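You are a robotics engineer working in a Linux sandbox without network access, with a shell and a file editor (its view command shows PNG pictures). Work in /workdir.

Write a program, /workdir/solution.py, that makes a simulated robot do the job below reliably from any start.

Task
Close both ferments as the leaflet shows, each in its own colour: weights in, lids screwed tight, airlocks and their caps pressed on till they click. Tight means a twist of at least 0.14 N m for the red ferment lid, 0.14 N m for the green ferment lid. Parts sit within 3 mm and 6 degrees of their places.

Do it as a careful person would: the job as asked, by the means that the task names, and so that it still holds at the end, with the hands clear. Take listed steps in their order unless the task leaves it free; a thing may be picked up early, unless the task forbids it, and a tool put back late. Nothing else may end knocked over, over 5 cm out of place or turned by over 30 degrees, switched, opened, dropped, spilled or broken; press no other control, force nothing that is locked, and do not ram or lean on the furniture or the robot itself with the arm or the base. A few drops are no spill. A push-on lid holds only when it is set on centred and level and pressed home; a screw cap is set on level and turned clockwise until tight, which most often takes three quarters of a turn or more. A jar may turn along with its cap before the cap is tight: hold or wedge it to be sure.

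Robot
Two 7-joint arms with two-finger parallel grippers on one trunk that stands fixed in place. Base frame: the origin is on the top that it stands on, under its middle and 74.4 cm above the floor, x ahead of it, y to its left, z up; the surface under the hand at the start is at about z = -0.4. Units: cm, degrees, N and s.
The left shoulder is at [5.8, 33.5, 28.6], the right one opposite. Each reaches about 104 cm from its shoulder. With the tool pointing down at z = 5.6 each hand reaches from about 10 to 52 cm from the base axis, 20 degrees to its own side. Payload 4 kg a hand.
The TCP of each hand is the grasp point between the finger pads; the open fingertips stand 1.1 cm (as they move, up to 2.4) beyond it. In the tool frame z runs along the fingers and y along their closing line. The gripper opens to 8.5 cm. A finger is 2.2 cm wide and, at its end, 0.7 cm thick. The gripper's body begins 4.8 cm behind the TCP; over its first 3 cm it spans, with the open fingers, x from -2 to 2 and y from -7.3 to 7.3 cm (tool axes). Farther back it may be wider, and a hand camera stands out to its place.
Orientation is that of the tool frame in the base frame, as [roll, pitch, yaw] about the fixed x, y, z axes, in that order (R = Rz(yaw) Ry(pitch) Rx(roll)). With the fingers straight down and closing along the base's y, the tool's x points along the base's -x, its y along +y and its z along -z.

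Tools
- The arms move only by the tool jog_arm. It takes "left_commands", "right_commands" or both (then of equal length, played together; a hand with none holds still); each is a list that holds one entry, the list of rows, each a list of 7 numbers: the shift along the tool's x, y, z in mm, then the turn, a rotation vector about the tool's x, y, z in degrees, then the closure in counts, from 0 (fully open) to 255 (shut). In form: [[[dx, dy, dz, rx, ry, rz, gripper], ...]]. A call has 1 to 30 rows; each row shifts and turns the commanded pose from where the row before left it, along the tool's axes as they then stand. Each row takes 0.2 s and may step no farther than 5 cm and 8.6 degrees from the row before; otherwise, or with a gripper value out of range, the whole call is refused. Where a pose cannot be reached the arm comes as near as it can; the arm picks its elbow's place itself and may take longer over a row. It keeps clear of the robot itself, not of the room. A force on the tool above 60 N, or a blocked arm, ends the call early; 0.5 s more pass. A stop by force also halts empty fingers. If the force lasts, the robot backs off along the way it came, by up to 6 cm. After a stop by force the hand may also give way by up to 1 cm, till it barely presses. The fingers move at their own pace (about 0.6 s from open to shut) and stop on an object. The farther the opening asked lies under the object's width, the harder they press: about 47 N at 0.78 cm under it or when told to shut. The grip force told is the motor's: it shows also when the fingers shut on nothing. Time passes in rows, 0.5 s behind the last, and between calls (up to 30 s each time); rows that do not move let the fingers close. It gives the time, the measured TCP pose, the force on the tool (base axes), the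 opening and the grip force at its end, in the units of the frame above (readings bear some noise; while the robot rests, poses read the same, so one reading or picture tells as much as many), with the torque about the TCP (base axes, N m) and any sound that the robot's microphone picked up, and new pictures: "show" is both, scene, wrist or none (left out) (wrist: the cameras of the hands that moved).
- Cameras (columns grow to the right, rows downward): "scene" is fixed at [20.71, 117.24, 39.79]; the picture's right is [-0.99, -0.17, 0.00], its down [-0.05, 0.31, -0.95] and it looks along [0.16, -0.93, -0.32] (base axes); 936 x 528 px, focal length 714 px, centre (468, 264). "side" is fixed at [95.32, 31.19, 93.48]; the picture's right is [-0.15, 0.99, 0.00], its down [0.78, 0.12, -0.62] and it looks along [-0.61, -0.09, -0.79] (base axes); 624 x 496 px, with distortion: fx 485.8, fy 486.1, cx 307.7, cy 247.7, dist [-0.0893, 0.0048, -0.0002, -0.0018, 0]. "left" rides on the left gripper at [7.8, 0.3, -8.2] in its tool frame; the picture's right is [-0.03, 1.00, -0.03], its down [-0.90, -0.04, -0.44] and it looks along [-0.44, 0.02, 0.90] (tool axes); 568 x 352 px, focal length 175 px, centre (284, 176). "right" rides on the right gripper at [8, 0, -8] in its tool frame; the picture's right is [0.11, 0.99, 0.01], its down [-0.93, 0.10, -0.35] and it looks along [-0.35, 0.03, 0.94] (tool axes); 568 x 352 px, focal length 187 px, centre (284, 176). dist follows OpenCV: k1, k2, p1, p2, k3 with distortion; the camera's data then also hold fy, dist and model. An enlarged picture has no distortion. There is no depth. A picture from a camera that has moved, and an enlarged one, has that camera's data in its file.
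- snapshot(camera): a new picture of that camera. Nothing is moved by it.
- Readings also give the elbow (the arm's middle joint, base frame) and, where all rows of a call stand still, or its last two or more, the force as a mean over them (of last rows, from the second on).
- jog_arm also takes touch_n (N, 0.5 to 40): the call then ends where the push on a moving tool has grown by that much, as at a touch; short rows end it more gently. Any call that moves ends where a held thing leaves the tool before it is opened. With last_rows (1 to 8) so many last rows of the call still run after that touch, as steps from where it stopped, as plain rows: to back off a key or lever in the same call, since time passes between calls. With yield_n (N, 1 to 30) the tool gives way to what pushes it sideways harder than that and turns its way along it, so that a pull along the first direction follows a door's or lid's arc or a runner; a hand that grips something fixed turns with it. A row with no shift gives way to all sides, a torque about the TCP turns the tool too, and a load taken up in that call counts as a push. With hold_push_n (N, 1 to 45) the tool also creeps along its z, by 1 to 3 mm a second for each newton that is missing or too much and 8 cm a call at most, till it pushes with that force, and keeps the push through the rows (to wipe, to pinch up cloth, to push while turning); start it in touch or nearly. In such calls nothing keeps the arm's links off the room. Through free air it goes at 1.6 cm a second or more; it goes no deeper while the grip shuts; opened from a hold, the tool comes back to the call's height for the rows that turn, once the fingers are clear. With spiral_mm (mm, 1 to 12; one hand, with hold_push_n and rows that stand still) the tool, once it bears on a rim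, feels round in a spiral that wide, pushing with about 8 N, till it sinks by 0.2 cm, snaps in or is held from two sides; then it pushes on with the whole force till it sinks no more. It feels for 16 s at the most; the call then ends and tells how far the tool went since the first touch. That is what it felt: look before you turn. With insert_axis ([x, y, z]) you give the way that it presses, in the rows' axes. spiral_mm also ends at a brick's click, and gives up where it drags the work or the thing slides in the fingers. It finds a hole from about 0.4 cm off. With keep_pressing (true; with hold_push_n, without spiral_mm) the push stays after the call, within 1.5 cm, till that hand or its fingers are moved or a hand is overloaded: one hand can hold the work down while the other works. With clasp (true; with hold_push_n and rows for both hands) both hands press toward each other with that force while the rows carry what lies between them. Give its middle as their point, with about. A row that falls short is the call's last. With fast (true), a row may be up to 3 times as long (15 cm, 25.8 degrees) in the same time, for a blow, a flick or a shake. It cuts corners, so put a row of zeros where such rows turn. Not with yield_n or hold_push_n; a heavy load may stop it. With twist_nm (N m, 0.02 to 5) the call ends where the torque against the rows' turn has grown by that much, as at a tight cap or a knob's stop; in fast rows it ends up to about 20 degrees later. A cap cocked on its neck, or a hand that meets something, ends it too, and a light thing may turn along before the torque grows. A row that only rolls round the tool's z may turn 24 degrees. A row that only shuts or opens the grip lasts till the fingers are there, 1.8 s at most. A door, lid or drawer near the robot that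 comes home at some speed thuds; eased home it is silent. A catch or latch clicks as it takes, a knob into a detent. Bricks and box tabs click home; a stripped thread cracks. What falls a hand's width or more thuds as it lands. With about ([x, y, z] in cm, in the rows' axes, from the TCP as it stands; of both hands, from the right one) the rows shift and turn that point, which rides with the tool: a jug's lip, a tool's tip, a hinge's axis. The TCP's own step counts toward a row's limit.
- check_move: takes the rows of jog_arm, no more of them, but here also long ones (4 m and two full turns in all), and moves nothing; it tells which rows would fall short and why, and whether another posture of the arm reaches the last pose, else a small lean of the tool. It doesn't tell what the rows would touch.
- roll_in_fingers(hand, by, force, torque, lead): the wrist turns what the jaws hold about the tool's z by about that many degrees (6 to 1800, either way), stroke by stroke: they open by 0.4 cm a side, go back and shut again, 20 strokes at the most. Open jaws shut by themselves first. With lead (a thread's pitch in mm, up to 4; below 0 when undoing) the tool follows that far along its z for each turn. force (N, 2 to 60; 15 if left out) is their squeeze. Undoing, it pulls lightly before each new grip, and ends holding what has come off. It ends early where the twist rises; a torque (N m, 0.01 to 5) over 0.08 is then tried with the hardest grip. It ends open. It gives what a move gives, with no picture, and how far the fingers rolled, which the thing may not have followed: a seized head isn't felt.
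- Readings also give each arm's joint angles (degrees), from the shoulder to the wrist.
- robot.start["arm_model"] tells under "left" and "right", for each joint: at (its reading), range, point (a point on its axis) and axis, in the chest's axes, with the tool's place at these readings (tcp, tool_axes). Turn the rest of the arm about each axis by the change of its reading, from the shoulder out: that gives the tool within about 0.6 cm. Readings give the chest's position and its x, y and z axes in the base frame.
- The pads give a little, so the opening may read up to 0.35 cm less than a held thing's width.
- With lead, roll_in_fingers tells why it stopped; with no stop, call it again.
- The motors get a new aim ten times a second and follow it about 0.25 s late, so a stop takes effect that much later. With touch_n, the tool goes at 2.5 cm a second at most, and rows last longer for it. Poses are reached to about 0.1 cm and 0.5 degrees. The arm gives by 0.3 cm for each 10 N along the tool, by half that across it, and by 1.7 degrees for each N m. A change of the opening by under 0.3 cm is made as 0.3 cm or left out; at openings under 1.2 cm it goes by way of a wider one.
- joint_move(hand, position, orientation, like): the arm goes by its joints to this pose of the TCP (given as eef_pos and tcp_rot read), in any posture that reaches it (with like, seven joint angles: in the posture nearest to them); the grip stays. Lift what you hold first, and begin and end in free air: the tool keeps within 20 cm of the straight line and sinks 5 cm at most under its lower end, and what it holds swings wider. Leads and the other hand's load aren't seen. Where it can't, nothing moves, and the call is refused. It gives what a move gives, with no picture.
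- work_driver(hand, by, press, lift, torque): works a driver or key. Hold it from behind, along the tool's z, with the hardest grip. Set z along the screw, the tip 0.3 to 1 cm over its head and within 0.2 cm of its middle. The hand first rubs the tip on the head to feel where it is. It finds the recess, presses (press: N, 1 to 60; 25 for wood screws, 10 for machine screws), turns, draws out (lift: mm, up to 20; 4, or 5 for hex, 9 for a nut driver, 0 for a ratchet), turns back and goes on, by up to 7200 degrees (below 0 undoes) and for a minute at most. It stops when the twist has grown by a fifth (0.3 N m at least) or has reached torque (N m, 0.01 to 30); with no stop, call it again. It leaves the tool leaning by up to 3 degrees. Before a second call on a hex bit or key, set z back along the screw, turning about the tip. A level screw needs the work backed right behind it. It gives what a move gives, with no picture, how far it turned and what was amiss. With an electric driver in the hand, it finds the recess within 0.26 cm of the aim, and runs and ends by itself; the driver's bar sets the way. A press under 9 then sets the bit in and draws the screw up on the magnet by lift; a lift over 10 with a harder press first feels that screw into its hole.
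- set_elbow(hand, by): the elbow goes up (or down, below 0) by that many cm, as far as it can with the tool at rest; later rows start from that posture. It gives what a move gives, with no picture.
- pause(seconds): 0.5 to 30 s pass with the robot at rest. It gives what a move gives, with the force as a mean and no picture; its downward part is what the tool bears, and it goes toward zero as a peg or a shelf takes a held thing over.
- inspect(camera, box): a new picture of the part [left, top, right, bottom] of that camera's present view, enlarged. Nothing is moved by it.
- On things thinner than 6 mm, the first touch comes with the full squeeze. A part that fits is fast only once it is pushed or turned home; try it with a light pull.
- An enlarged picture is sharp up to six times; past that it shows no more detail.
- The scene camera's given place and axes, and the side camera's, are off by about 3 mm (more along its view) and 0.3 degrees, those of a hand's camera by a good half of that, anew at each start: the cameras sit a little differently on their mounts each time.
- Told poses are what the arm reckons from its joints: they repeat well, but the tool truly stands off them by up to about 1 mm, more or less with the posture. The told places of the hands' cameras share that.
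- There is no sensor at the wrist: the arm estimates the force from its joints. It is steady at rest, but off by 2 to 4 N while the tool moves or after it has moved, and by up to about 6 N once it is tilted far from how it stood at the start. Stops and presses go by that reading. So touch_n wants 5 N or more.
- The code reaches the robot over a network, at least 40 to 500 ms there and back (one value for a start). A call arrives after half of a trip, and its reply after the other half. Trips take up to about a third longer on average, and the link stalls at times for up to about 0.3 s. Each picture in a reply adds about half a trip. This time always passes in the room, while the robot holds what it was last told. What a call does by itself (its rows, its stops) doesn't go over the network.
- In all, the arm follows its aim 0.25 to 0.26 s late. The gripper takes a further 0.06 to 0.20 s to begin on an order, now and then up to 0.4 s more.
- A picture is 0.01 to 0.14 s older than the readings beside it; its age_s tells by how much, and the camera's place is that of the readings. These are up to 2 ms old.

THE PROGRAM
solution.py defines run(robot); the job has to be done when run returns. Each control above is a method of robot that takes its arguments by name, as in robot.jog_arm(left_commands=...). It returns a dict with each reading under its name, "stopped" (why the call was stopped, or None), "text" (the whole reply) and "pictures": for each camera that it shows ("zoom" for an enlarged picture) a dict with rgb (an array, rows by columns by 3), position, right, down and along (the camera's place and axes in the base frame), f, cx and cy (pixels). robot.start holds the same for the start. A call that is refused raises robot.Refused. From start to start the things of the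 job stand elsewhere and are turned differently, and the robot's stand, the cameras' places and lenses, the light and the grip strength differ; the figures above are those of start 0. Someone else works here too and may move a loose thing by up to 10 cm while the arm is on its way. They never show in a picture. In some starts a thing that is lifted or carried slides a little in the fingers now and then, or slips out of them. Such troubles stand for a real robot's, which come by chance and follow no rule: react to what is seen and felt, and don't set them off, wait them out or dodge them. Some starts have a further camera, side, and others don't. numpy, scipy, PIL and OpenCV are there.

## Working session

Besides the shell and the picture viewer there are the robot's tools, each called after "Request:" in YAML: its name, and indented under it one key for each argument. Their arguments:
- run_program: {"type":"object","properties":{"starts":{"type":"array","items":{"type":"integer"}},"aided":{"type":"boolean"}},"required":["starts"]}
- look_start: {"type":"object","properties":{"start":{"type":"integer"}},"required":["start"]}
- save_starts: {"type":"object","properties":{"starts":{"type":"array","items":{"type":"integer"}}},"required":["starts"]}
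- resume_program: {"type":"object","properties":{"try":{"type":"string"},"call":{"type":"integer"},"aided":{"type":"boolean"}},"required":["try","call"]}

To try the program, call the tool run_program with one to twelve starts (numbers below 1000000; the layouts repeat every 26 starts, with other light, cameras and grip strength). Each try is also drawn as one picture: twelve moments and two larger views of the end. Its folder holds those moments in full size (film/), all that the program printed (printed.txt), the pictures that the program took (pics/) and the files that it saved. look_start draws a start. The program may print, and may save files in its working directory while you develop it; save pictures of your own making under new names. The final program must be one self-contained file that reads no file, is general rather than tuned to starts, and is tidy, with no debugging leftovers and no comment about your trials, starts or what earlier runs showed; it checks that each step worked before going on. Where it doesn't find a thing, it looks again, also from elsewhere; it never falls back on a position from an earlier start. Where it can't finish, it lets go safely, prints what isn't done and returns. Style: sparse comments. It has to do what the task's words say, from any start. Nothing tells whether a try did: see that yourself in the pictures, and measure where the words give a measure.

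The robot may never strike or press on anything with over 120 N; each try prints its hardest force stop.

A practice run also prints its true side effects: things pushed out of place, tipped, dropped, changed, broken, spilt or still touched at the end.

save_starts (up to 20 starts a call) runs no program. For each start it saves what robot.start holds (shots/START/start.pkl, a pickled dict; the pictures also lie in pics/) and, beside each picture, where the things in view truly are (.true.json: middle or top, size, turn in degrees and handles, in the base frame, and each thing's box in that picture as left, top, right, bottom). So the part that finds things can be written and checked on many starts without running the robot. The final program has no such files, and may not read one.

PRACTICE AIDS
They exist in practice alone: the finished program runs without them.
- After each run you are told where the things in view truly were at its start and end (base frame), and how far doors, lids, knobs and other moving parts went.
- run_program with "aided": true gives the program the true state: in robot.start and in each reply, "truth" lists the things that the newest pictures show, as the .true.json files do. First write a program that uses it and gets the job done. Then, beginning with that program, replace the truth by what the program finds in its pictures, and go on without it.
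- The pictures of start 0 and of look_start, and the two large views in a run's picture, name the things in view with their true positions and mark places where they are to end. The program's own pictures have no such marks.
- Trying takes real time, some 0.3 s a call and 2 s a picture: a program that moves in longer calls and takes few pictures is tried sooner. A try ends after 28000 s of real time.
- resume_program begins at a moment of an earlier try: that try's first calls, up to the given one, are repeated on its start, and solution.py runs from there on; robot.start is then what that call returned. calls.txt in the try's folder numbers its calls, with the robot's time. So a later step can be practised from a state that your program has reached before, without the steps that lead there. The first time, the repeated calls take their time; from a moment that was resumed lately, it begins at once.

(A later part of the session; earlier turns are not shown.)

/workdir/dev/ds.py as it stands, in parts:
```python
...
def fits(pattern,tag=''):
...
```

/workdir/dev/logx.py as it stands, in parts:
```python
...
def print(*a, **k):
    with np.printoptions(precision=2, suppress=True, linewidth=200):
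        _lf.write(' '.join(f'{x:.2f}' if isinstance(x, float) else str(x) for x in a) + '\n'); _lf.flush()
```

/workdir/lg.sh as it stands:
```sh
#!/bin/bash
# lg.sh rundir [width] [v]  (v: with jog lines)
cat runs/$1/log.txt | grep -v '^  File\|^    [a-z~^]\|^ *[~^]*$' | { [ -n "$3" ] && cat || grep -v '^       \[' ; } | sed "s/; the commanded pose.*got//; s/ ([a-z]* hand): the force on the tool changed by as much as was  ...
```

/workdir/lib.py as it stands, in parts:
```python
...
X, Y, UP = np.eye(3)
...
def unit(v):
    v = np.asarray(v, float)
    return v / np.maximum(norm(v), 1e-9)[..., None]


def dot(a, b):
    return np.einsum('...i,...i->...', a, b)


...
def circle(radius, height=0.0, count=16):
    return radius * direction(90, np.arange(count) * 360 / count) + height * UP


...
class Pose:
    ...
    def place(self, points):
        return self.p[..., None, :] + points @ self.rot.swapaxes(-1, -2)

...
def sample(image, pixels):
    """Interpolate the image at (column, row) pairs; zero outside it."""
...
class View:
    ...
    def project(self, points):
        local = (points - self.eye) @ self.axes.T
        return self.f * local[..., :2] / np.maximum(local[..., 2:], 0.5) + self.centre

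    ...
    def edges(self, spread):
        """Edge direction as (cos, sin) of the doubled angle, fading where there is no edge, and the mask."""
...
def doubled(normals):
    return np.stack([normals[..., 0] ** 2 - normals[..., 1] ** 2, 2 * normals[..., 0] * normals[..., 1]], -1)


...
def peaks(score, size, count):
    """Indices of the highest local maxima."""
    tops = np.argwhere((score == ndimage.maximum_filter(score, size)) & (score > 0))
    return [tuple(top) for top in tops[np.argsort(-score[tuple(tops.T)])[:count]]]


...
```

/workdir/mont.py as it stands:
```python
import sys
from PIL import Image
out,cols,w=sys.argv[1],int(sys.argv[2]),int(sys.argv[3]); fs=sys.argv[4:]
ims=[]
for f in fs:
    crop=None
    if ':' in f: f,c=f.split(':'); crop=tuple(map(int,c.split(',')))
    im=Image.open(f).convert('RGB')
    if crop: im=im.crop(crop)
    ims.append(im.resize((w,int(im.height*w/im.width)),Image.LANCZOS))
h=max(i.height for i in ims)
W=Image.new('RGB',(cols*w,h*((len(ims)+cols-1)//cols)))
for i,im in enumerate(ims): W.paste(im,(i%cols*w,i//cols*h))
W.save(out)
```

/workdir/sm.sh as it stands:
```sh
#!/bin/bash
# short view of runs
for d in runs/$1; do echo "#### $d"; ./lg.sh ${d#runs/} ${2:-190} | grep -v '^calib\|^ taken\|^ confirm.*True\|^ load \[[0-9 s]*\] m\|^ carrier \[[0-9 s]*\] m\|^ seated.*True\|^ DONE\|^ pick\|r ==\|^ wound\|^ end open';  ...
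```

Request:
run_program:
  starts: [2,4,5,7,8,9]
  aided: true

```text
start 2: the program ran to its end; ended at 1041 s after 663 calls; force stops 0; side effects: none; picture: runs/020_start2/film.png
truly, at the start (base frame, cm): ferment stand middle [25.5, -14.4, 1.6], turned -66.0 degrees; chilli jar middle [37.8, 20.2, 6.9], turned 7.0 degrees; pickle weight middle [22.1, 18.3, 2.6], turned -180.0 degrees; airlock bell middle [39.4, 33.5, 3.1], turned -89.0 degrees; gherkin jar middle [30.4, -53.2, 6.9], turned -100.0 degrees; pickle weight middle [21.2, -52.9, 2.6], turned -94.0 degrees; airlock bell middle [29.8, -35.0, 3.1], turned 131.0 degrees; red ferment lid middle [26.5, 28.2, 2.2], turned 0.0 degrees; red airlock middle [37.4, 28.5, 2.8], turned -50.0 degrees; red airlock cap middle [28.1, 38.1, 1.8], turned -37.0 degrees; green ferment lid middle [21.8, -43.9, 2.2], turned -94.0 degrees; green airlock middle [37.5, -45.7, 1.7], turned -82.0 degrees; green airlock cap middle [24.1, -36.3, 1.8], turned 42.0 degrees; ferment leaflet middle [58.5, 24.8, 13.2], turned -86.0 degrees; enamel tray middle [57.8, -12.3, 1.2], turned -91.0 degrees; butter muslin middle [59.8, -9.1, 3.2], its own corners [[46.8, -6.5, 3.9], [55.5, -16.6, 0.4], [60.5, -20.5, 2.0], [59.6, -8.4, 6.5]], 28% lying open
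truly, at the end (base frame, cm): ferment stand middle [25.6, -14.5, 1.6], turned -66.0 degrees; chilli jar middle [23.5, -9.1, 7.2], turned -1.0 degrees; pickle weight middle [23.3, -9.2, 10.7], turned 110.0 degrees; airlock bell middle [23.5, -9.0, 17.6], turned -144.0 degrees; gherkin jar middle [28.0, -19.4, 7.2], turned -17.0 degrees; pickle weight middle [27.9, -19.5, 10.7], turned -58.0 degrees; airlock bell middle [28.0, -19.2, 17.6], turned 134.0 degrees; red ferment lid middle [23.5, -9.1, 12.7], turned -96.0 degrees; red airlock middle [23.5, -9.1, 16.7], turned 42.0 degrees; red airlock cap middle [23.5, -9.1, 20.8], turned -104.0 degrees; green ferment lid middle [28.0, -19.4, 12.7], turned -132.0 degrees; green airlock middle [28.0, -19.4, 16.7], turned 90.0 degrees; green airlock cap middle [28.0, -19.4, 20.8], turned 95.0 degrees; address label middle [19.5, -96.4, 7.5], turned -94.0 degrees; label feeder middle [22.1, -96.5, 3.7], turned -94.0 degrees

start 4: the program ran to its end; ended at 1002 s after 637 calls; force stops 0; side effects: none; picture: runs/020_start4/film.png
truly, at the start (base frame, cm): ferment stand middle [23.1, -17.5, 0.8], turned -128.0 degrees; chilli jar middle [39.5, 12.6, 6.1], turned 118.0 degrees; pickle weight middle [25.1, 10.6, 1.8], turned 147.0 degrees; airlock bell middle [36.8, 26.7, 2.3], turned -82.0 degrees; gherkin jar middle [21.5, -61.8, 6.1], turned -112.0 degrees; pickle weight middle [12.6, -59.4, 1.8], turned -106.0 degrees; airlock bell middle [29.9, -47.3, 2.3], turned 45.0 degrees; red ferment lid middle [30.5, 22.5, 1.4], turned -102.0 degrees; red airlock middle [43.5, 31.2, 2.0], turned 68.0 degrees; red airlock cap middle [33.7, 34.9, 0.7], turned 129.0 degrees; green ferment lid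 middle [15.1, -50.8, 1.4], turned -106.0 degrees; green airlock middle [24.0, -53.4, 4.6], turned -106.0 degrees; green airlock cap middle [16.3, -39.1, 1.0], turned 112.0 degrees; ferment leaflet middle [61.6, 15.3, 12.4], turned -100.0 degrees; blue t-shirt middle [49.0, -51.3, 2.1], its own corners (two of the hem, then the upper outer ends) [[51.9, -46.8, -0.7], [49.3, -49.3, 0.7], [44.9, -42.8, -0.7], [54.0, -64.8, -0.7]], the middle of its top edge [40.4, -52.2, -0.6], 26% lying open; enamel tray middle [55.2, -23.1, 0.4], turned -89.0 degrees
truly, at the end (base frame, cm): ferment stand middle [23.2, -17.5, 0.8], turned -128.0 degrees; chilli jar middle [26.8, -13.2, 6.4], turned 112.0 degrees; pickle weight middle [26.7, -13.2, 9.9], turned 109.0 degrees; airlock bell middle [26.7, -13.2, 16.8], turned -90.0 degrees; gherkin jar middle [20.0, -22.1, 6.4], turned -174.0 degrees; pickle weight middle [19.9, -22.0, 9.9], turned -19.0 degrees; airlock bell middle [20.1, -22.0, 16.8], turned 50.0 degrees; red ferment lid middle [26.8, -13.2, 11.9], turned 132.0 degrees; red airlock middle [26.8, -13.2, 16.0], turned 38.0 degrees; red airlock cap middle [26.8, -13.2, 20.0], turned -31.0 degrees; green ferment lid middle [20.0, -22.1, 11.9], turned -47.0 degrees; green airlock middle [20.0, -22.1, 16.0], turned -70.0 degrees; green airlock cap middle [20.0, -22.1, 20.0], turned 180.0 degrees; address label middle [5.9, -98.0, 6.7], turned -102.0 degrees; gherkin board middle [19.3, -52.5, 0.4], turned -106.0 degrees

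start 5: the program ran to its end; ended at 1217 s after 659 calls; force stops 0; side effects: none; picture: runs/020_start5/film.png
truly, at the start (base frame, cm): ferment stand middle [29.8, -7.5, 1.5], turned -98.0 degrees; chilli jar middle [29.8, 24.6, 6.8], turned 134.0 degrees; pickle weight middle [15.1, 21.4, 2.4], turned -37.0 degrees; airlock bell middle [24.1, 45.5, 2.9], turned -18.0 degrees; gherkin jar middle [36.8, -44.3, 6.8], turned -89.0 degrees; pickle weight middle [27.7, -45.7, 2.4], turned -83.0 degrees; airlock bell middle [36.6, -27.1, 2.9], turned -110.0 degrees; red ferment lid middle [19.9, 33.3, 2.0], turned -108.0 degrees; red airlock middle [38.8, 31.4, 1.4], turned 156.0 degrees; red airlock cap middle [31.5, 41.0, 1.3], turned -98.0 degrees; green ferment lid middle [26.6, -36.8, 2.0], turned -83.0 degrees; green airlock middle [21.9, -28.0, 2.6], turned -70.0 degrees; green airlock cap middle [32.0, -26.8, 1.7], turned -28.0 degrees; ferment leaflet middle [49.2, 40.1, 13.1], turned -81.0 degrees; butter muslin middle [55.2, 7.8, 3.0], its own corners [[41.9, 8.8, 3.7], [51.8, -0.2, 0.3], [57.3, -3.6, 1.9], [54.9, 8.4, 6.4]], 28% lying open; enamel tray middle [53.6, 4.3, 1.1], turned -84.0 degrees
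truly, at the end (base frame, cm): ferment stand middle [29.9, -7.5, 1.5], turned -98.0 degrees; chilli jar middle [30.9, -1.8, 7.1], turned 115.0 degrees; pickle weight middle [30.9, -1.8, 10.5], turned -28.0 degrees; airlock bell middle [30.8, -1.9, 17.5], turned -67.0 degrees; gherkin jar middle [29.4, -12.9, 7.1], turned -91.0 degrees; pickle weight middle [29.3, -12.8, 10.5], turned -84.0 degrees; airlock bell middle [29.4, -12.9, 17.5], turned -116.0 degrees; red ferment lid middle [30.9, -1.8, 12.6], turned 158.0 degrees; red airlock middle [30.9, -1.8, 16.6], turned 98.0 degrees; red airlock cap middle [30.9, -1.8, 20.6], turned -58.0 degrees; green ferment lid middle [29.4, -12.9, 12.6], turned -173.0 degrees; green airlock middle [29.4, -12.9, 16.6], turned 7.0 degrees; green airlock cap middle [29.4, -12.9, 20.6], turned -6.0 degrees; address label middle [34.0, -88.8, 7.4], turned -83.0 degrees; little jam jar middle [10.6, -86.6, 3.2], turned -75.0 degrees; fruit leather box middle [23.8, -88.0, 1.6], turned -67.0 degrees

start 7: the program ran to its end; ended at 1025 s after 636 calls; force stops 0; side effects: none; picture: runs/020_start7/film.png
truly, at the start (base frame, cm): ferment stand middle [31.1, -8.4, 0.7], turned -107.0 degrees; chilli jar middle [41.7, 28.1, 4.4], turned 101.0 degrees; pickle weight middle [27.3, 21.8, 1.7], turned -131.0 degrees; airlock bell middle [28.1, 43.0, 2.2], turned 159.0 degrees; gherkin jar middle [43.2, -44.8, 6.0], turned -86.0 degrees; pickle weight middle [34.2, -46.6, 1.7], turned -80.0 degrees; airlock bell middle [34.6, -26.1, 2.2], turned 1.0 degrees; red ferment lid middle [20.4, 32.7, 1.3], turned -78.0 degrees; red airlock middle [27.1, 37.3, 1.9], turned -58.0 degrees; red airlock cap middle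 [30.4, -28.0, 0.9], turned 160.0 degrees; green ferment lid middle [32.7, -37.7, 1.3], turned -80.0 degrees; green airlock middle [41.8, -36.2, 4.5], turned -80.0 degrees; green airlock cap middle [18.3, 43.6, 0.9], turned -50.0 degrees; ferment leaflet middle [51.7, 40.0, 12.3], turned -75.0 degrees; blue t-shirt middle [63.1, -34.1, 2.4], its own corners (two of the hem, then the upper outer ends) [[72.9, -34.2, -0.7], [65.5, -33.8, -0.8], [57.1, -36.5, -0.8], [70.5, -40.6, -0.8]], the middle of its top edge [61.3, -37.9, -0.5], 20% lying open; chilli board middle [24.9, 33.2, 0.3], turned -78.0 degrees
truly, at the end (base frame, cm): ferment stand middle [31.2, -8.3, 0.7], turned -107.0 degrees; chilli jar middle [33.0, -3.0, 6.3], turned -96.0 degrees; pickle weight middle [32.9, -3.0, 9.8], turned -171.0 degrees; airlock bell middle [33.1, -2.9, 16.7], turned 95.0 degrees; gherkin jar middle [29.7, -13.9, 6.3], turned -59.0 degrees; pickle weight middle [29.7, -13.8, 9.8], turned -66.0 degrees; airlock bell middle [29.6, -13.8, 16.7], turned 2.0 degrees; red ferment lid middle [33.0, -3.0, 11.8], turned 107.0 degrees; red airlock middle [33.0, -3.0, 15.9], turned -33.0 degrees; red airlock cap middle [33.0, -3.0, 19.9], turned 143.0 degrees; green ferment lid middle [29.7, -13.9, 11.8], turned 174.0 degrees; green airlock middle [29.7, -13.9, 15.9], turned -29.0 degrees; green airlock cap middle [29.7, -13.9, 19.9], turned -98.0 degrees; fruit leather box middle [29.3, -79.1, 3.6], turned -128.0 degrees; little jam jar middle [18.9, -88.2, 2.5], turned -72.0 degrees; address label middle [42.4, -89.3, 6.6], turned -80.0 degrees

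start 8: the program ran to its end; ended at 1131 s after 689 calls; force stops 0; side effects: none; picture: runs/020_start8/film.png
truly, at the start (base frame, cm): ferment stand middle [22.6, 0.7, 0.8], turned -55.0 degrees; chilli jar middle [17.6, 39.2, 6.1], turned -94.0 degrees; pickle weight middle [21.0, 19.8, 1.4], turned -2.0 degrees; airlock bell middle [20.2, 48.4, 0.2], turned 176.0 degrees; gherkin jar middle [35.7, -43.6, 6.1], turned -90.0 degrees; pickle weight middle [26.5, -44.9, 1.8], turned -84.0 degrees; airlock bell middle [38.5, -37.7, 2.3], turned -82.0 degrees; red ferment lid middle [17.0, 28.6, 1.4], turned 119.0 degrees; red airlock middle [31.9, 26.7, 1.9], turned 130.0 degrees; red airlock cap middle [32.9, 32.8, 0.6], turned 14.0 degrees; green ferment lid middle [25.6, -35.9, 1.4], turned -84.0 degrees; green airlock middle [34.8, -35.0, 4.6], turned -84.0 degrees; green airlock cap middle [21.5, -25.9, 1.0], turned 67.0 degrees; ferment leaflet middle [50.7, 31.1, 12.4], turned -81.0 degrees; butter muslin middle [50.9, -3.1, 2.3], its own corners [[37.7, -2.7, 2.9], [48.0, -11.2, -0.4], [53.5, -14.3, 1.2], [50.6, -2.5, 5.7]], 29% lying open; enamel tray middle [49.5, -6.6, 0.4], turned -81.0 degrees
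truly, at the end (base frame, cm): ferment stand middle [22.7, 0.7, 0.8], turned -55.0 degrees; chilli jar middle [19.8, 5.6, 6.4], turned -177.0 degrees; pickle weight middle [19.8, 5.5, 9.9], turned -102.0 degrees; airlock bell middle [19.6, 5.3, 16.8], turned -27.0 degrees; gherkin jar middle [26.0, -3.6, 6.4], turned -58.0 degrees; pickle weight middle [26.0, -3.6, 9.9], turned -68.0 degrees; airlock bell middle [26.0, -3.6, 16.8], turned -4.0 degrees; red ferment lid middle [19.8, 5.6, 11.9], turned 100.0 degrees; red airlock middle [19.8, 5.6, 15.9], turned 22.0 degrees; red airlock cap middle [19.8, 5.6, 20.0], turned 65.0 degrees; green ferment lid middle [26.0, -3.6, 11.9], turned -151.0 degrees; green airlock middle [26.0, -3.6, 15.9], turned -33.0 degrees; green airlock cap middle [26.0, -3.6, 20.0], turned 58.0 degrees; address label middle [32.1, -88.1, 6.7], turned -84.0 degrees; fruit leather box middle [19.0, -83.4, 0.9], turned -80.0 degrees; little jam jar middle [8.7, -85.5, 2.6], turned -76.0 degrees

start 9: the program did not end by itself; ended at 85 s after 85 calls; force stops 0; side effects: none; picture: runs/020_start9/film.png
truly, at the start (base frame, cm): ferment stand middle [23.1, -9.9, 1.0], turned -65.0 degrees; chilli jar middle [21.4, 17.1, 6.3], turned -2.0 degrees; pickle weight middle [31.1, 35.9, 2.0], turned 109.0 degrees; airlock bell middle [39.8, 32.6, 0.4], turned -88.0 degrees; gherkin jar middle [39.1, -53.4, 6.3], turned -88.0 degrees; pickle weight middle [30.0, -55.0, 2.0], turned -82.0 degrees; airlock bell middle [30.0, -35.1, 2.5], turned -111.0 degrees; red ferment lid middle [23.2, 27.6, 1.6], turned -89.0 degrees; red airlock middle [33.8, 21.9, 2.2], turned -112.0 degrees; red airlock cap middle [24.2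, 35.5, 1.2], turned -78.0 degrees; green ferment lid middle [28.7, -46.1, 1.6], turned -82.0 degrees; green airlock middle [48.4, -29.7, 1.0], turned -135.0 degrees; green airlock cap middle [23.5, -36.9, 1.2], turned -131.0 degrees; butter muslin middle [53.0, -7.0, 2.5], its own corners [[39.9, -8.9, 3.3], [51.5, -15.6, -0.2], [57.6, -17.6, 1.4], [52.7, -6.5, 5.9]], 28% lying open; ferment leaflet middle [59.1, 30.1, 12.6], turned -81.0 degrees; enamel tray middle [52.2, -10.7, 0.6], turned -71.0 degrees
truly, at the end (base frame, cm): ferment stand middle [23.1, -9.9, 1.0], turned -65.0 degrees; chilli jar middle [21.4, 17.1, 6.3], turned -2.0 degrees; pickle weight middle [31.1, 35.9, 2.0], turned 109.0 degrees; airlock bell middle [39.8, 32.6, 0.4], turned -88.0 degrees; gherkin jar middle [39.1, -53.4, 6.3], turned -88.0 degrees; pickle weight middle [30.0, -55.0, 2.0], turned -82.0 degrees; airlock bell middle [30.0, -35.1, 2.5], turned -111.0 degrees; red ferment lid middle [23.2, 27.6, 1.6], turned -89.0 degrees; red airlock middle [33.8, 21.9, 2.2], turned -112.0 degrees; red airlock cap middle [24.2, 35.5, 1.2], turned -78.0 degrees; green ferment lid middle [28.7, -46.1, 1.6], turned -82.0 degrees; green airlock middle [48.4, -29.7, 1.0], turned -135.0 degrees; green airlock cap middle [23.5, -36.9, 1.2], turned -131.0 degrees
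```

```bash
cd /workdir; ./sm.sh '020*' 200; cat runs/020_start9/printed.txt | tail -20; ls runs/020_start9; tail -3 runs/020_start9/calls.txt | cut -c1-200; free -m; dmesg 2>/dev/null | tail -5
```

```text
#### runs/020_start2
[85 90s] survey table -0.09 stand [ 25.51 -14.57 -0.09] 2
 green bell at [ 29.85 -34.68 3.21] tilt 9.7 err [0.05 0.32 0.11] true tilt 0
 SWING [86 124s] [26.9 16.75 44.59] [30.88 27.24 24.25] [ 67.51 53.69 0. 33.2 0.12 93.33 -37.5 ] [ 75.6 38.8 18.1 25.2 -4.5 117.5 -42.2]
Setback: the red weight has moved.
 seek ('at [30.31 16.13 2.34] tilt 1.5 err [ 0.11 -0.07 -0.26] true tilt 0', 0.82) [([30.2, 16.2, 2.6], 0), ([21.2, -52.9, 2.6], 0)]
 HUNT [175 276s] red weight at [30.31 16.13 2.34] tilt 1.5 err [ 0.11 -0.07 -0.26] true tilt 0
 tight [305 467s] [0.33 0.04] turned 450.00
 tight [394 612s] [0.29 0.04] turned 451.00
 confirm [613 974s] False [0.54] m 0.53 0.54 0.55 at [ 43.24 -32.83 0.78] tilt 176.3 err [ 0.04 -0.03 0.18] true tilt 0 
Setback: the green cap is not where it was.
 seek ('at [ 43.19 -32.84 0.96] tilt 3.9 err [-0.01 -0.04 0.36] true tilt 0', 0.82) [([43.2, -32.8, 0.6], 0)]
 HUNT [623 988s] green cap at [ 43.19 -32.84 0.96] tilt 3.9 err [-0.01 -0.04 0.36] true tilt 0
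Both ferments are closed.
[663 1041s] END 1680.75
[86 124s] r 16  [26.9  16.75 44.59] F [ 1.7 -2.9  0.2] Mz -0.09 w 8.51 0.00 j7 -42 ['right hand out of reach, approached as far as the arm can: row 11 (row 11: joint 6 at its end (1 is at the shoulder); short by 1.1 cm and 2.0 degrees)']
#### runs/020_start4
[82 79s] survey table -0.82 stand [ 23.18 -17.37 -0.82] 2
 red cap at [33.72 34.74 0.47] tilt 2.1 err [ 0.02 -0.16 -0.23] true tilt 31
Setback: the red weight has moved.
 seek ('at [32.8 12.55 1.82] tilt 0.9 err [0.2 0.05 0.02] true tilt 0', 0.82) [([32.6, 12.5, 1.8], 0), ([12.6, -59.4, 1.8], 0)]
 HUNT [169 241s] red weight at [32.8 12.55 1.82] tilt 0.9 err [0.2 0.05 0.02] true tilt 0
 tight [325 488s] [ 0.41 -0.02] turned 450.00
 tight [406 641s] [0.26 0.12] turned 451.00
Both ferments are closed.
[637 1002s] END 1619.44
#### runs/020_start5
[84 110s] survey table -0.18 stand [29.86 -7.44 -0.18] 2
 red cap at [31.6 40.94 1.42] tilt 20.3 err [ 0.1 -0.06 0.12] true tilt 29
Setback: the red lid has moved.
 seek ('at [24.68 25.57 2.11] tilt 1.1 err [ 0.08 -0.03 0.11] true tilt 0', 0.86) [([24.6, 25.6, 2.0], 0)]
 HUNT [264 474s] red lid at [24.68 25.57 2.11] tilt 1.1 err [ 0.08 -0.03 0.11] true tilt 0
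 tight [329 604s] [0.43 0.06] turned 450.00
 tight [413 761s] [0.4 0.06] turned 450.00
Both ferments are closed.
[659 1217s] END 1900.67
#### runs/020_start7
[88 100s] survey table -0.90 stand [31.07 -8.35 -0.9 ] 2
 ends [97 153s] at [41.87 27.99 4.17] tilt 60.1 err [ 0.17 -0.11 -0.23] true tilt 59 [0.48, 0.36]
 carrier [111 179s] EXC m 0.44 0.50 moved [0. 0. 0.] 
Setback: the red jar slipped out.
 seek ('at [43.07 22.76 1.66] tilt 89.4 err [ 0.17 -0.04 -0.34] true tilt 90', 0.57) [([42.9, 22.8, 2.0], 90)]
 HUNT [120 191s] red jar at [43.07 22.76 1.66] tilt 89.4 err [ 0.17 -0.04 -0.34] true tilt 90
 ends [129 221s] at [43.07 22.76 1.66] tilt 89.4 err [ 0.17 -0.04 -0.34] true tilt 90 [0.44, 0.29]
 tight [355 593s] [0.49 0.03] turned 450.00
 tight [420 698s] [ 0.41 -0.01] turned 450.00
Both ferments are closed.
[636 1025s] END 1679.09
#### runs/020_start8
[83 87s] survey table -0.76 stand [22.58 0.6 -0.76] 2
 tight [364 574s] [0.38 0.14] turned 450.00
 tight [450 725s] [0.52 0.01] turned 451.00
 ends [529 871s] at [20.12 48.2 0.18] tilt 87.8 err [-0.08 -0.2 -0.02] true tilt 89 [0.87, 0.69]
Both ferments are closed.
[689 1131s] END 1823.31
#### runs/020_start9
calls.txt
film
film.png
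first.pkl
log.txt
pics
printed.txt
rec.pkl
solution.py
83 83.4 s snapshot
84 85.0 s jog_arm
85 85.1 s snapshot
               total        used        free      shared  buff/cache   available
Mem:            3984         331        3411          13         471        3652
Swap:              0           0           0
```

```bash
cd /workdir && ./lg.sh 020_start8 200 v | sed -n '/== red bell/,/== green bell/p' | cut -c1-170;  ./lg.sh 020_start2 200 | sed -n '/== green cap/,$p' | cut -c1-170; cat dev/wt.py; ./py dev/wt.py '020*'
```

```text
[518 843s] 1393r == red bell
 end open 0.09 m 0.87 0.76
 end open -0.01 m 0.69 0.78
 ends [529 871s] at [20.12 48.2 0.18] tilt 87.8 err [-0.08 -0.2 -0.02] true tilt 89 [0.87, 0.69]
 confirm [534 879s] True [0.76] m 0.75 0.75 0.79 at [20.21 48.54 0.28] tilt 86.3 err [0.01 0.14 0.08] true tilt 89 
 pick [535 882s] left cost 1.86 lean 45.00 tooltilt 41.32 open 4.30 [-71. 46. -2. 103. -10. 72. -10.]
 [540 888s] l 5 t8 [20.37 50.96 1.9 ] F [ 0.8 -0.1 0.9] Mz 0.08 w 4.36 0.10 j7 -8 
 [541 890s] l 1 [20.35 50.99 1.9 ] F [0.6 0.4 1. ] Mz 0.17 w 2.09 32.00 j7 -8 
 taken m 0.71
 carrier [549 907s] m 0.82 0.82 moved [-0.18 -0.03 0.07] at [19.75 5.53 15.96] tilt 0.1 err [-0.05 0.03 0.06] true tilt 0
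 load [551 910s] m 0.71 0.77 0.79 moved [-0. 0. 0.13] 1.71 at [19.59 5.38 24.5 ] tilt 1.8 err [-0.01 -0.02 0.2 ] true tilt 3
 [555 916s] l 12 t8 [21.09 6.46 22.64] F [ 0.6 -0.5 0.9] Mz 0.02 w 2.09 32.60 j7 143 short 3.21
 [559 920s] l 1 [21.11 6.48 22.59] F [ 0.9 -1. 1. ] Mz -0.25 w 3.53 0.00 j7 143 
 [561 924s] l 1 [23.75 8.25 25.63] F [ 1.1 -0.2 -0.1] Mz 0.09 w 8.53 0.00 j7 141 
 seated [565 929s] True m 0.69 [-0.14 -0.25 -0. ]
 DONE [565 929s] true foot on carrier [-0.1 -0.2 3.25] tilt 0 yaw -27.00 22.00
[565 929s] 1514r == green bell
[585 920s] 1506r == green cap
 confirm [592 938s] True [0.77] m 0.53 0.76 0.78 at [ 24.15 -36.31 1.82] tilt 0.0 err [ 0.05 -0.01 0.02] true tilt 0 open 0.13 m 0.53 0.76
 pick [593 943s] right cost 3.90 lean 20.00 tooltilt 20.00 open 6.02 STAGE [-28. 24. -20. 126. 7. 51. -12.]
 taken m 0.80
 load [601 952s] m 0.81 0.82 0.82 moved [ 0.03 -0. 0.02] 0.21 at [ 24.19 -36.26 6.86] tilt 0.2 err [ 0.09 0.04 -0.04] true tilt 0
 confirm [611 967s] True [0.78] m 0.76 0.57 0.78 at [ 43.24 -32.83 0.78] tilt 176.3 err [ 0.04 -0.03 0.18] true tilt 0 open 0.21 m 0.57 0.78
 confirm [613 974s] False [0.54] m 0.53 0.54 0.55 at [ 43.24 -32.83 0.78] tilt 176.3 err [ 0.04 -0.03 0.18] true tilt 0 
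Setback: the green cap is not where it was.
 seek ('at [ 43.19 -32.84 0.96] tilt 3.9 err [-0.01 -0.04 0.36] true tilt 0', 0.82) [([43.2, -32.8, 0.6], 0)]
 HUNT [623 988s] green cap at [ 43.19 -32.84 0.96] tilt 3.9 err [-0.01 -0.04 0.36] true tilt 0
[623 988s] 1602r == green cap
 confirm [627 993s] True [0.8] m 0.57 0.81 0.78 at [ 43.23 -32.89 0.73] tilt 0.0 err [ 0.03 -0.09 0.13] true tilt 0 open 0.13 m 0.57 0.81
 pick [628 994s] right cost 0.27 lean 0.00 tooltilt 0.00 open 6.02 [ -1. 26. -1. 117. 1. 38. -31.]
 taken m 0.75
 carrier [639 1008s] m 0.86 0.86 moved [-0.01 0.02 0.05] at [ 27.97 -19.36 16.67] tilt 0.1 err [-0.03 0.04 -0.03] true tilt 0
 load [641 1010s] m 0.48 0.75 0.76 moved [ 0.04 -0. 0.03] 0.53 at [ 27.99 -19.32 24.02] tilt 0.3 err [0.09 0.08 0.02] true tilt 0
 DONE [648 1021s] true foot on carrier [0. 0. 7.7] tilt 0 yaw 95.00 90.00
 seated [654 1027s] True m 0.84 [-0.07 0.06 0.01]
 seated [660 1033s] True m 0.83 [-0.01 0.08 0.02]
Both ferments are closed.
[663 1041s] END 1680.75
import sys; sys.path.insert(0,'dev')
from ds import *
import glob
for d in sum((sorted(glob.glob('runs/'+a)) for a in sys.argv[1:]),[]):
    if not os.path.exists(d+'/rec.pkl'): continue
    R=readrec(d)
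    for jar,inner in(('chilli jar','pickle weight'),('gherkin jar','pickle weight'),('red airlock','airlock bell'),('green airlock','airlock bell')):
        last=None; out=[]
        for i,(n,k,x) in enumerate(R):
            T=x.get('truth',[]); j=[t for t in T if t['name']==jar]
            if not j: continue
            w=[t for t in T if t['name']==inner and norm(np.subtract(t['centre'],j[0]['centre'])-[0,0,3.5 if 'jar' in jar else .9])<.7]
            if not w: continue
            o=np.subtract(w[0]['centre'],j[0]['centre'])[:2]
            if last is None or norm(o-last)>.15: out.append(f'{i}:{o}'+('T' if 'touch_n' in k else 'P' if 'hold_push_n' in k else '')); last=o
        if out: print(d[5:],jar,' '.join(out),'end',o,w and w[0]['tilt'])
020_start2 chilli jar 196:[ 0.  -0.1]T 198:[0.  0.1] 263:[-0.1 -0.2]T 304:[-0.2  0. ] end [-0.2 -0.1] 0
020_start2 gherkin jar 233:[-0.1 -0.1]T 235:[0.1 0. ] 347:[ 0.1 -0.2]T 385:[-0.1 -0.2]P 392:[-0.1  0. ]P end [-0.1 -0.1] 0
020_start2 red airlock 494:[0.  0.1] end [0.  0.1] 0
020_start2 green airlock 531:[0.  0.2] end [0.  0.2] 0
020_start4 chilli jar 190:[-0.1  0. ]T end [-0.1  0. ] 0
020_start4 gherkin jar 245:[-0.1  0.1]T 320:[-0.1 -0.1]P 404:[-0.1  0.1]P end [-0.1  0.1] 0
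020_start4 red airlock 505:[-0.1  0.1] end [-0.1  0. ] 0
020_start4 green airlock 535:[0.  0.1] end [0.1 0.1] 0
020_start5 chilli jar 200:[0. 0.]T 512:[0.  0.2] 513:[0. 0.] end [0. 0.] 0
020_start5 gherkin jar 233:[0. 0.]T end [-0.1  0.1] 0
020_start5 red airlock 512:[ 0.1 -0.3] 513:[-0.1  0. ] end [-0.1 -0.1] 0
020_start5 green airlock 544:[0. 0.] end [0. 0.] 0
020_start7 chilli jar 221:[0.1 0.1]T 314:[-0.1  0. ]P end [-0.1  0. ] 0
020_start7 gherkin jar 254:[0. 0.]T end [0.  0.1] 0
020_start7 red airlock 511:[0.1 0.1] end [0.1 0.1] 0
020_start7 green airlock 543:[-0.2  0. ] end [-0.1  0.1] 0
020_start8 chilli jar 202:[0. 0.]T end [ 0.  -0.1] 0
020_start8 gherkin jar 260:[-0.1  0.1]T 261:[-0.1 -0.1]T 277:[-0.1  0.1] end [0. 0.] 0
020_start8 red airlock 559:[-0.1 -0.2] end [-0.2 -0.3] 0
020_start8 green airlock 593:[0. 0.] end [0. 0.] 0
```

```bash
cd /workdir && for d in runs/01[3-9]* runs/020*; do ./lg.sh ${d#runs/} 200 2>/dev/null | awk -v d=${d#runs/} '/==/{b=/bell/} b&&/pick/{l=$8} b&&/ load/{t=$0; sub(/.*tilt [0-9.]* err/,"",t); u=$0; sub(/ err.*/,"",u); sub(/.*tilt/,"",u)} b&&/seated/{s=$0; sub(/.*m /,"",s)} b&&/DONE/{x=$0; sub(/.*carrier/,"",x); sub(/yaw.*/,"",x); print d,l,"|",u,t,"|",s,"|",x; s=""}'; done; python3 mont.py tmp/m1.png 4 375 runs/020_start8/dbg/*in-bell* runs/020_start2/dbg/*in-bell*
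```

```text
013_start10 0.00 |  1.7  [ 0.14 -0.06 0.11] true tilt 1 |  |  [-0.1 0.2 3.25] tilt 0 
013_start10 0.00 |  1.5  [ 0.17 -0.13 0.05] true tilt 0 |  |  [0. 0. 3.25] tilt 0 
013_start13 90.00 |  2.4  [ 0.07 -0.03 -0.14] true tilt 1 |  |  [0.1 0. 3.15] tilt 0 
013_start13 15.00 |  1.4  [ 0.15 -0.09 -0. ] true tilt 1 |  |  [-0.1 0.1 3.25] tilt 0 
018_start1 30.00 |  1.3  [0.1 0. 0.01] true tilt 1 | 0.61 [-0.14 -0.1 -0. ] |  [-0.2 -0.1 3.25] tilt 0 
018_start1 0.00 |  1.9  [ 0.05 0.11 -0.03] true tilt 1 | 0.64 [-0.17 0.2 -0. ] |  [-0.2 0.2 3.25] tilt 0 
018_start16 15.00 |  0.5  [ 0.07 -0.05 -0. ] true tilt 0 | 0.65 [ 0.03 0.11 -0. ] |  [0. 0. 3.25] tilt 0 
018_start16 0.00 |  0.1  [ 0.08 0.05 -0.07] true tilt 1 | 0.69 [-0.06 0.1 -0. ] |  [-0.1 0.1 3.25] tilt 0 
018_start17 15.00 |  1.3  [ 0.07 -0.09 -0.09] true tilt 0 | 0.66 [-0.25 -0.13 0. ] |  [-0.2 -0.2 3.25] tilt 0 
018_start17 90.00 |  0.2  [ 0.02 0.02 -0.12] true tilt 0 | 0.71 [-0.09 -0.17 0. ] |  [-0.1 -0.2 3.25] tilt 0 
019_start3 90.00 |  0.2  [ 0.07 0.02 -0.12] true tilt 1 | 0.62 [-0.01 -0.09 0. ] |  [ 0. -0.1 3.25] tilt 0 
020_start2 0.00 |  1.7  [ 0.07 -0.1 0.05] true tilt 1 | 0.69 [0.02 0.09 0. ] |  [0. 0.1 3.25] tilt 0 
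020_start2 15.00 |  0.8  [ 0.04 0.02 -0.04] true tilt 2 | 0.67 [0. 0.17 0. ] |  [0. 0.2 3.25] tilt 0 
020_start4 0.00 |  0.5  [0.12 0. 0. ] true tilt 0 | 0.65 [0. 0.04 0. ] |  [-0.1 0.1 3.15] tilt 0 
020_start4 15.00 |  0.6  [ 0.08 -0.09 -0.05] true tilt 1 | 0.63 [0.06 0.19 0. ] |  [0. 0.1 3.15] tilt 0 
020_start5 15.00 |  0.4  [ 0.04 -0.04 -0.17] true tilt 2 | 0.63 [ 0. -0.09 -0. ] |  [-0.1 0. 3.25] tilt 0 
020_start5 0.00 |  1.9  [ 0.01 -0.16 0.06] true tilt 0 | 0.71 [0.05 0. 0. ] |  [0. 0. 3.25] tilt 0 
020_start7 15.00 |  0.3  [ 0.11 -0.07 -0.13] true tilt 0 | 0.67 [0.18 0. 0. ] |  [0.1 0.1 3.15] tilt 0 
020_start7 0.00 |  1.9  [ 0.02 -0.02 -0.28] true tilt 0 | 0.68 [-0.08 0.02 0. ] |  [-0.2 0. 3.15] tilt 0 
020_start8 45.00 |  1.8  [-0.01 -0.02 0.2 ] true tilt 3 | 0.69 [-0.14 -0.25 -0. ] |  [-0.1 -0.2 3.25] tilt 0 
020_start8 0.00 |  0.1  [ 0.03 0.04 -0.05] true tilt 0 | 0.57 [ 0.01 0.03 -0. ] |  [0. 0. 3.25] tilt 0 
```

View /workdir/tmp/m1.png

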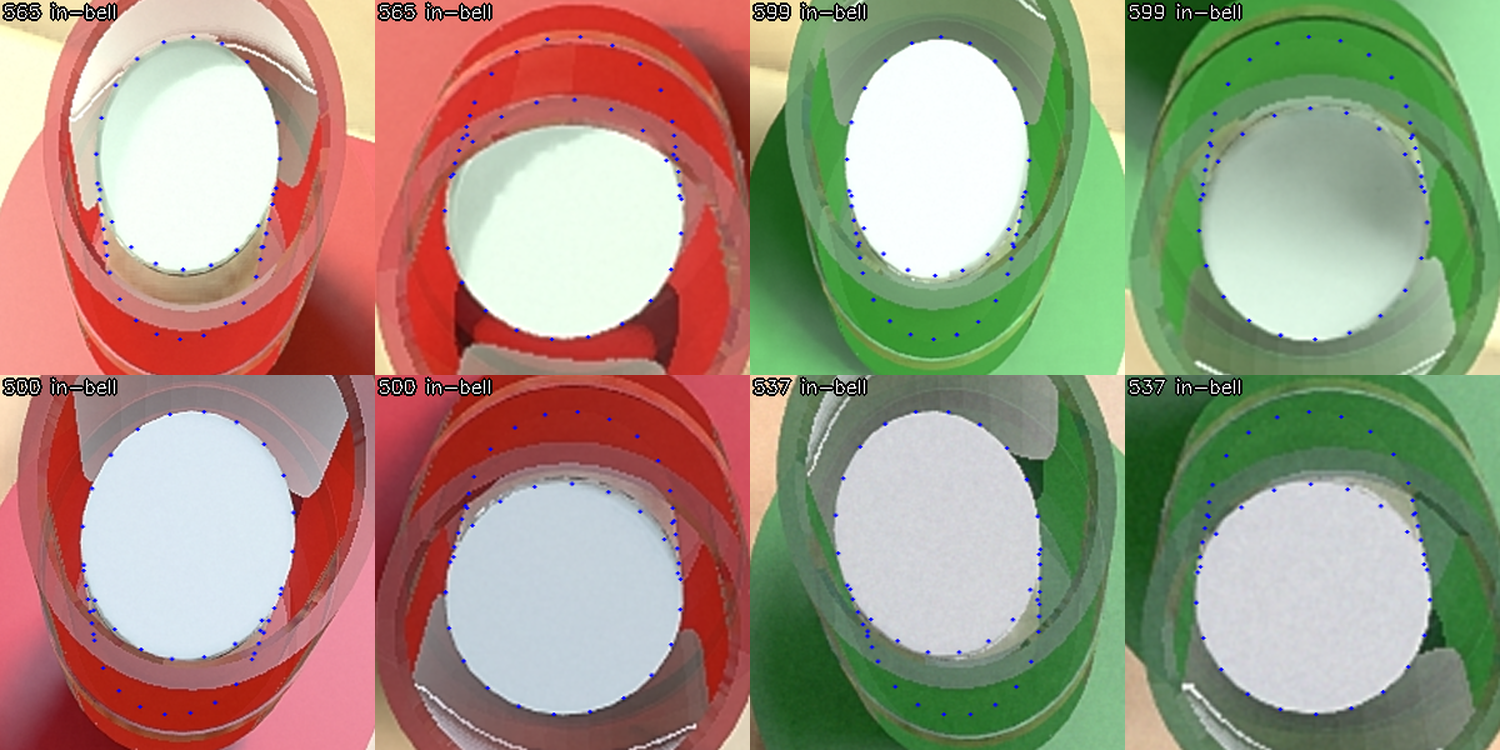

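```bash
cd /workdir && python3 mont.py tmp/m1.png 4 375 runs/020_start8/dbg/*for-bell* runs/020_start2/dbg/*for-bell* $(ls runs/020_start[28]/dbg/*loc-airlock*_0.png | head -4); cat > tmp/t.py <<'E'
from dev.ds import *
rs,hs=np.arange(.2,1.0,.02),np.arange(3.3,8,.1); out=np.zeros((len(hs),len(rs))); n=0
for r in fits('020*','for-bell'):
  for v in r['views']:
    n+=1; E=v.edges(.7)
    for i,h in enumerate(hs):
        c=circle(1,0,24); P=r['pose'].place(rs[:,None,None]*c+h*UP); px=v.project(P); t=v.project(P+.01*np.cross(UP,c)@r['pose'].rot.T)-px
        out[i]+=dot(sample(E,px)[...,:2],doubled(unit(t[...,::-1]*[1,-1]))).mean(1)
print([(round(rs[j],2).item(),round(hs[i],2).item(),round(out[i,j]/n,2).item()) for i,j in peaks(out,5,6)])
E
./py tmp/t.py
```

```text
[(0.24, 6.5, 0.56), (0.36, 6.3, 0.55), (0.86, 6.9, 0.23), (0.46, 3.3, 0.2), (0.98, 7.4, 0.2), (0.48, 3.6, 0.19)]
```

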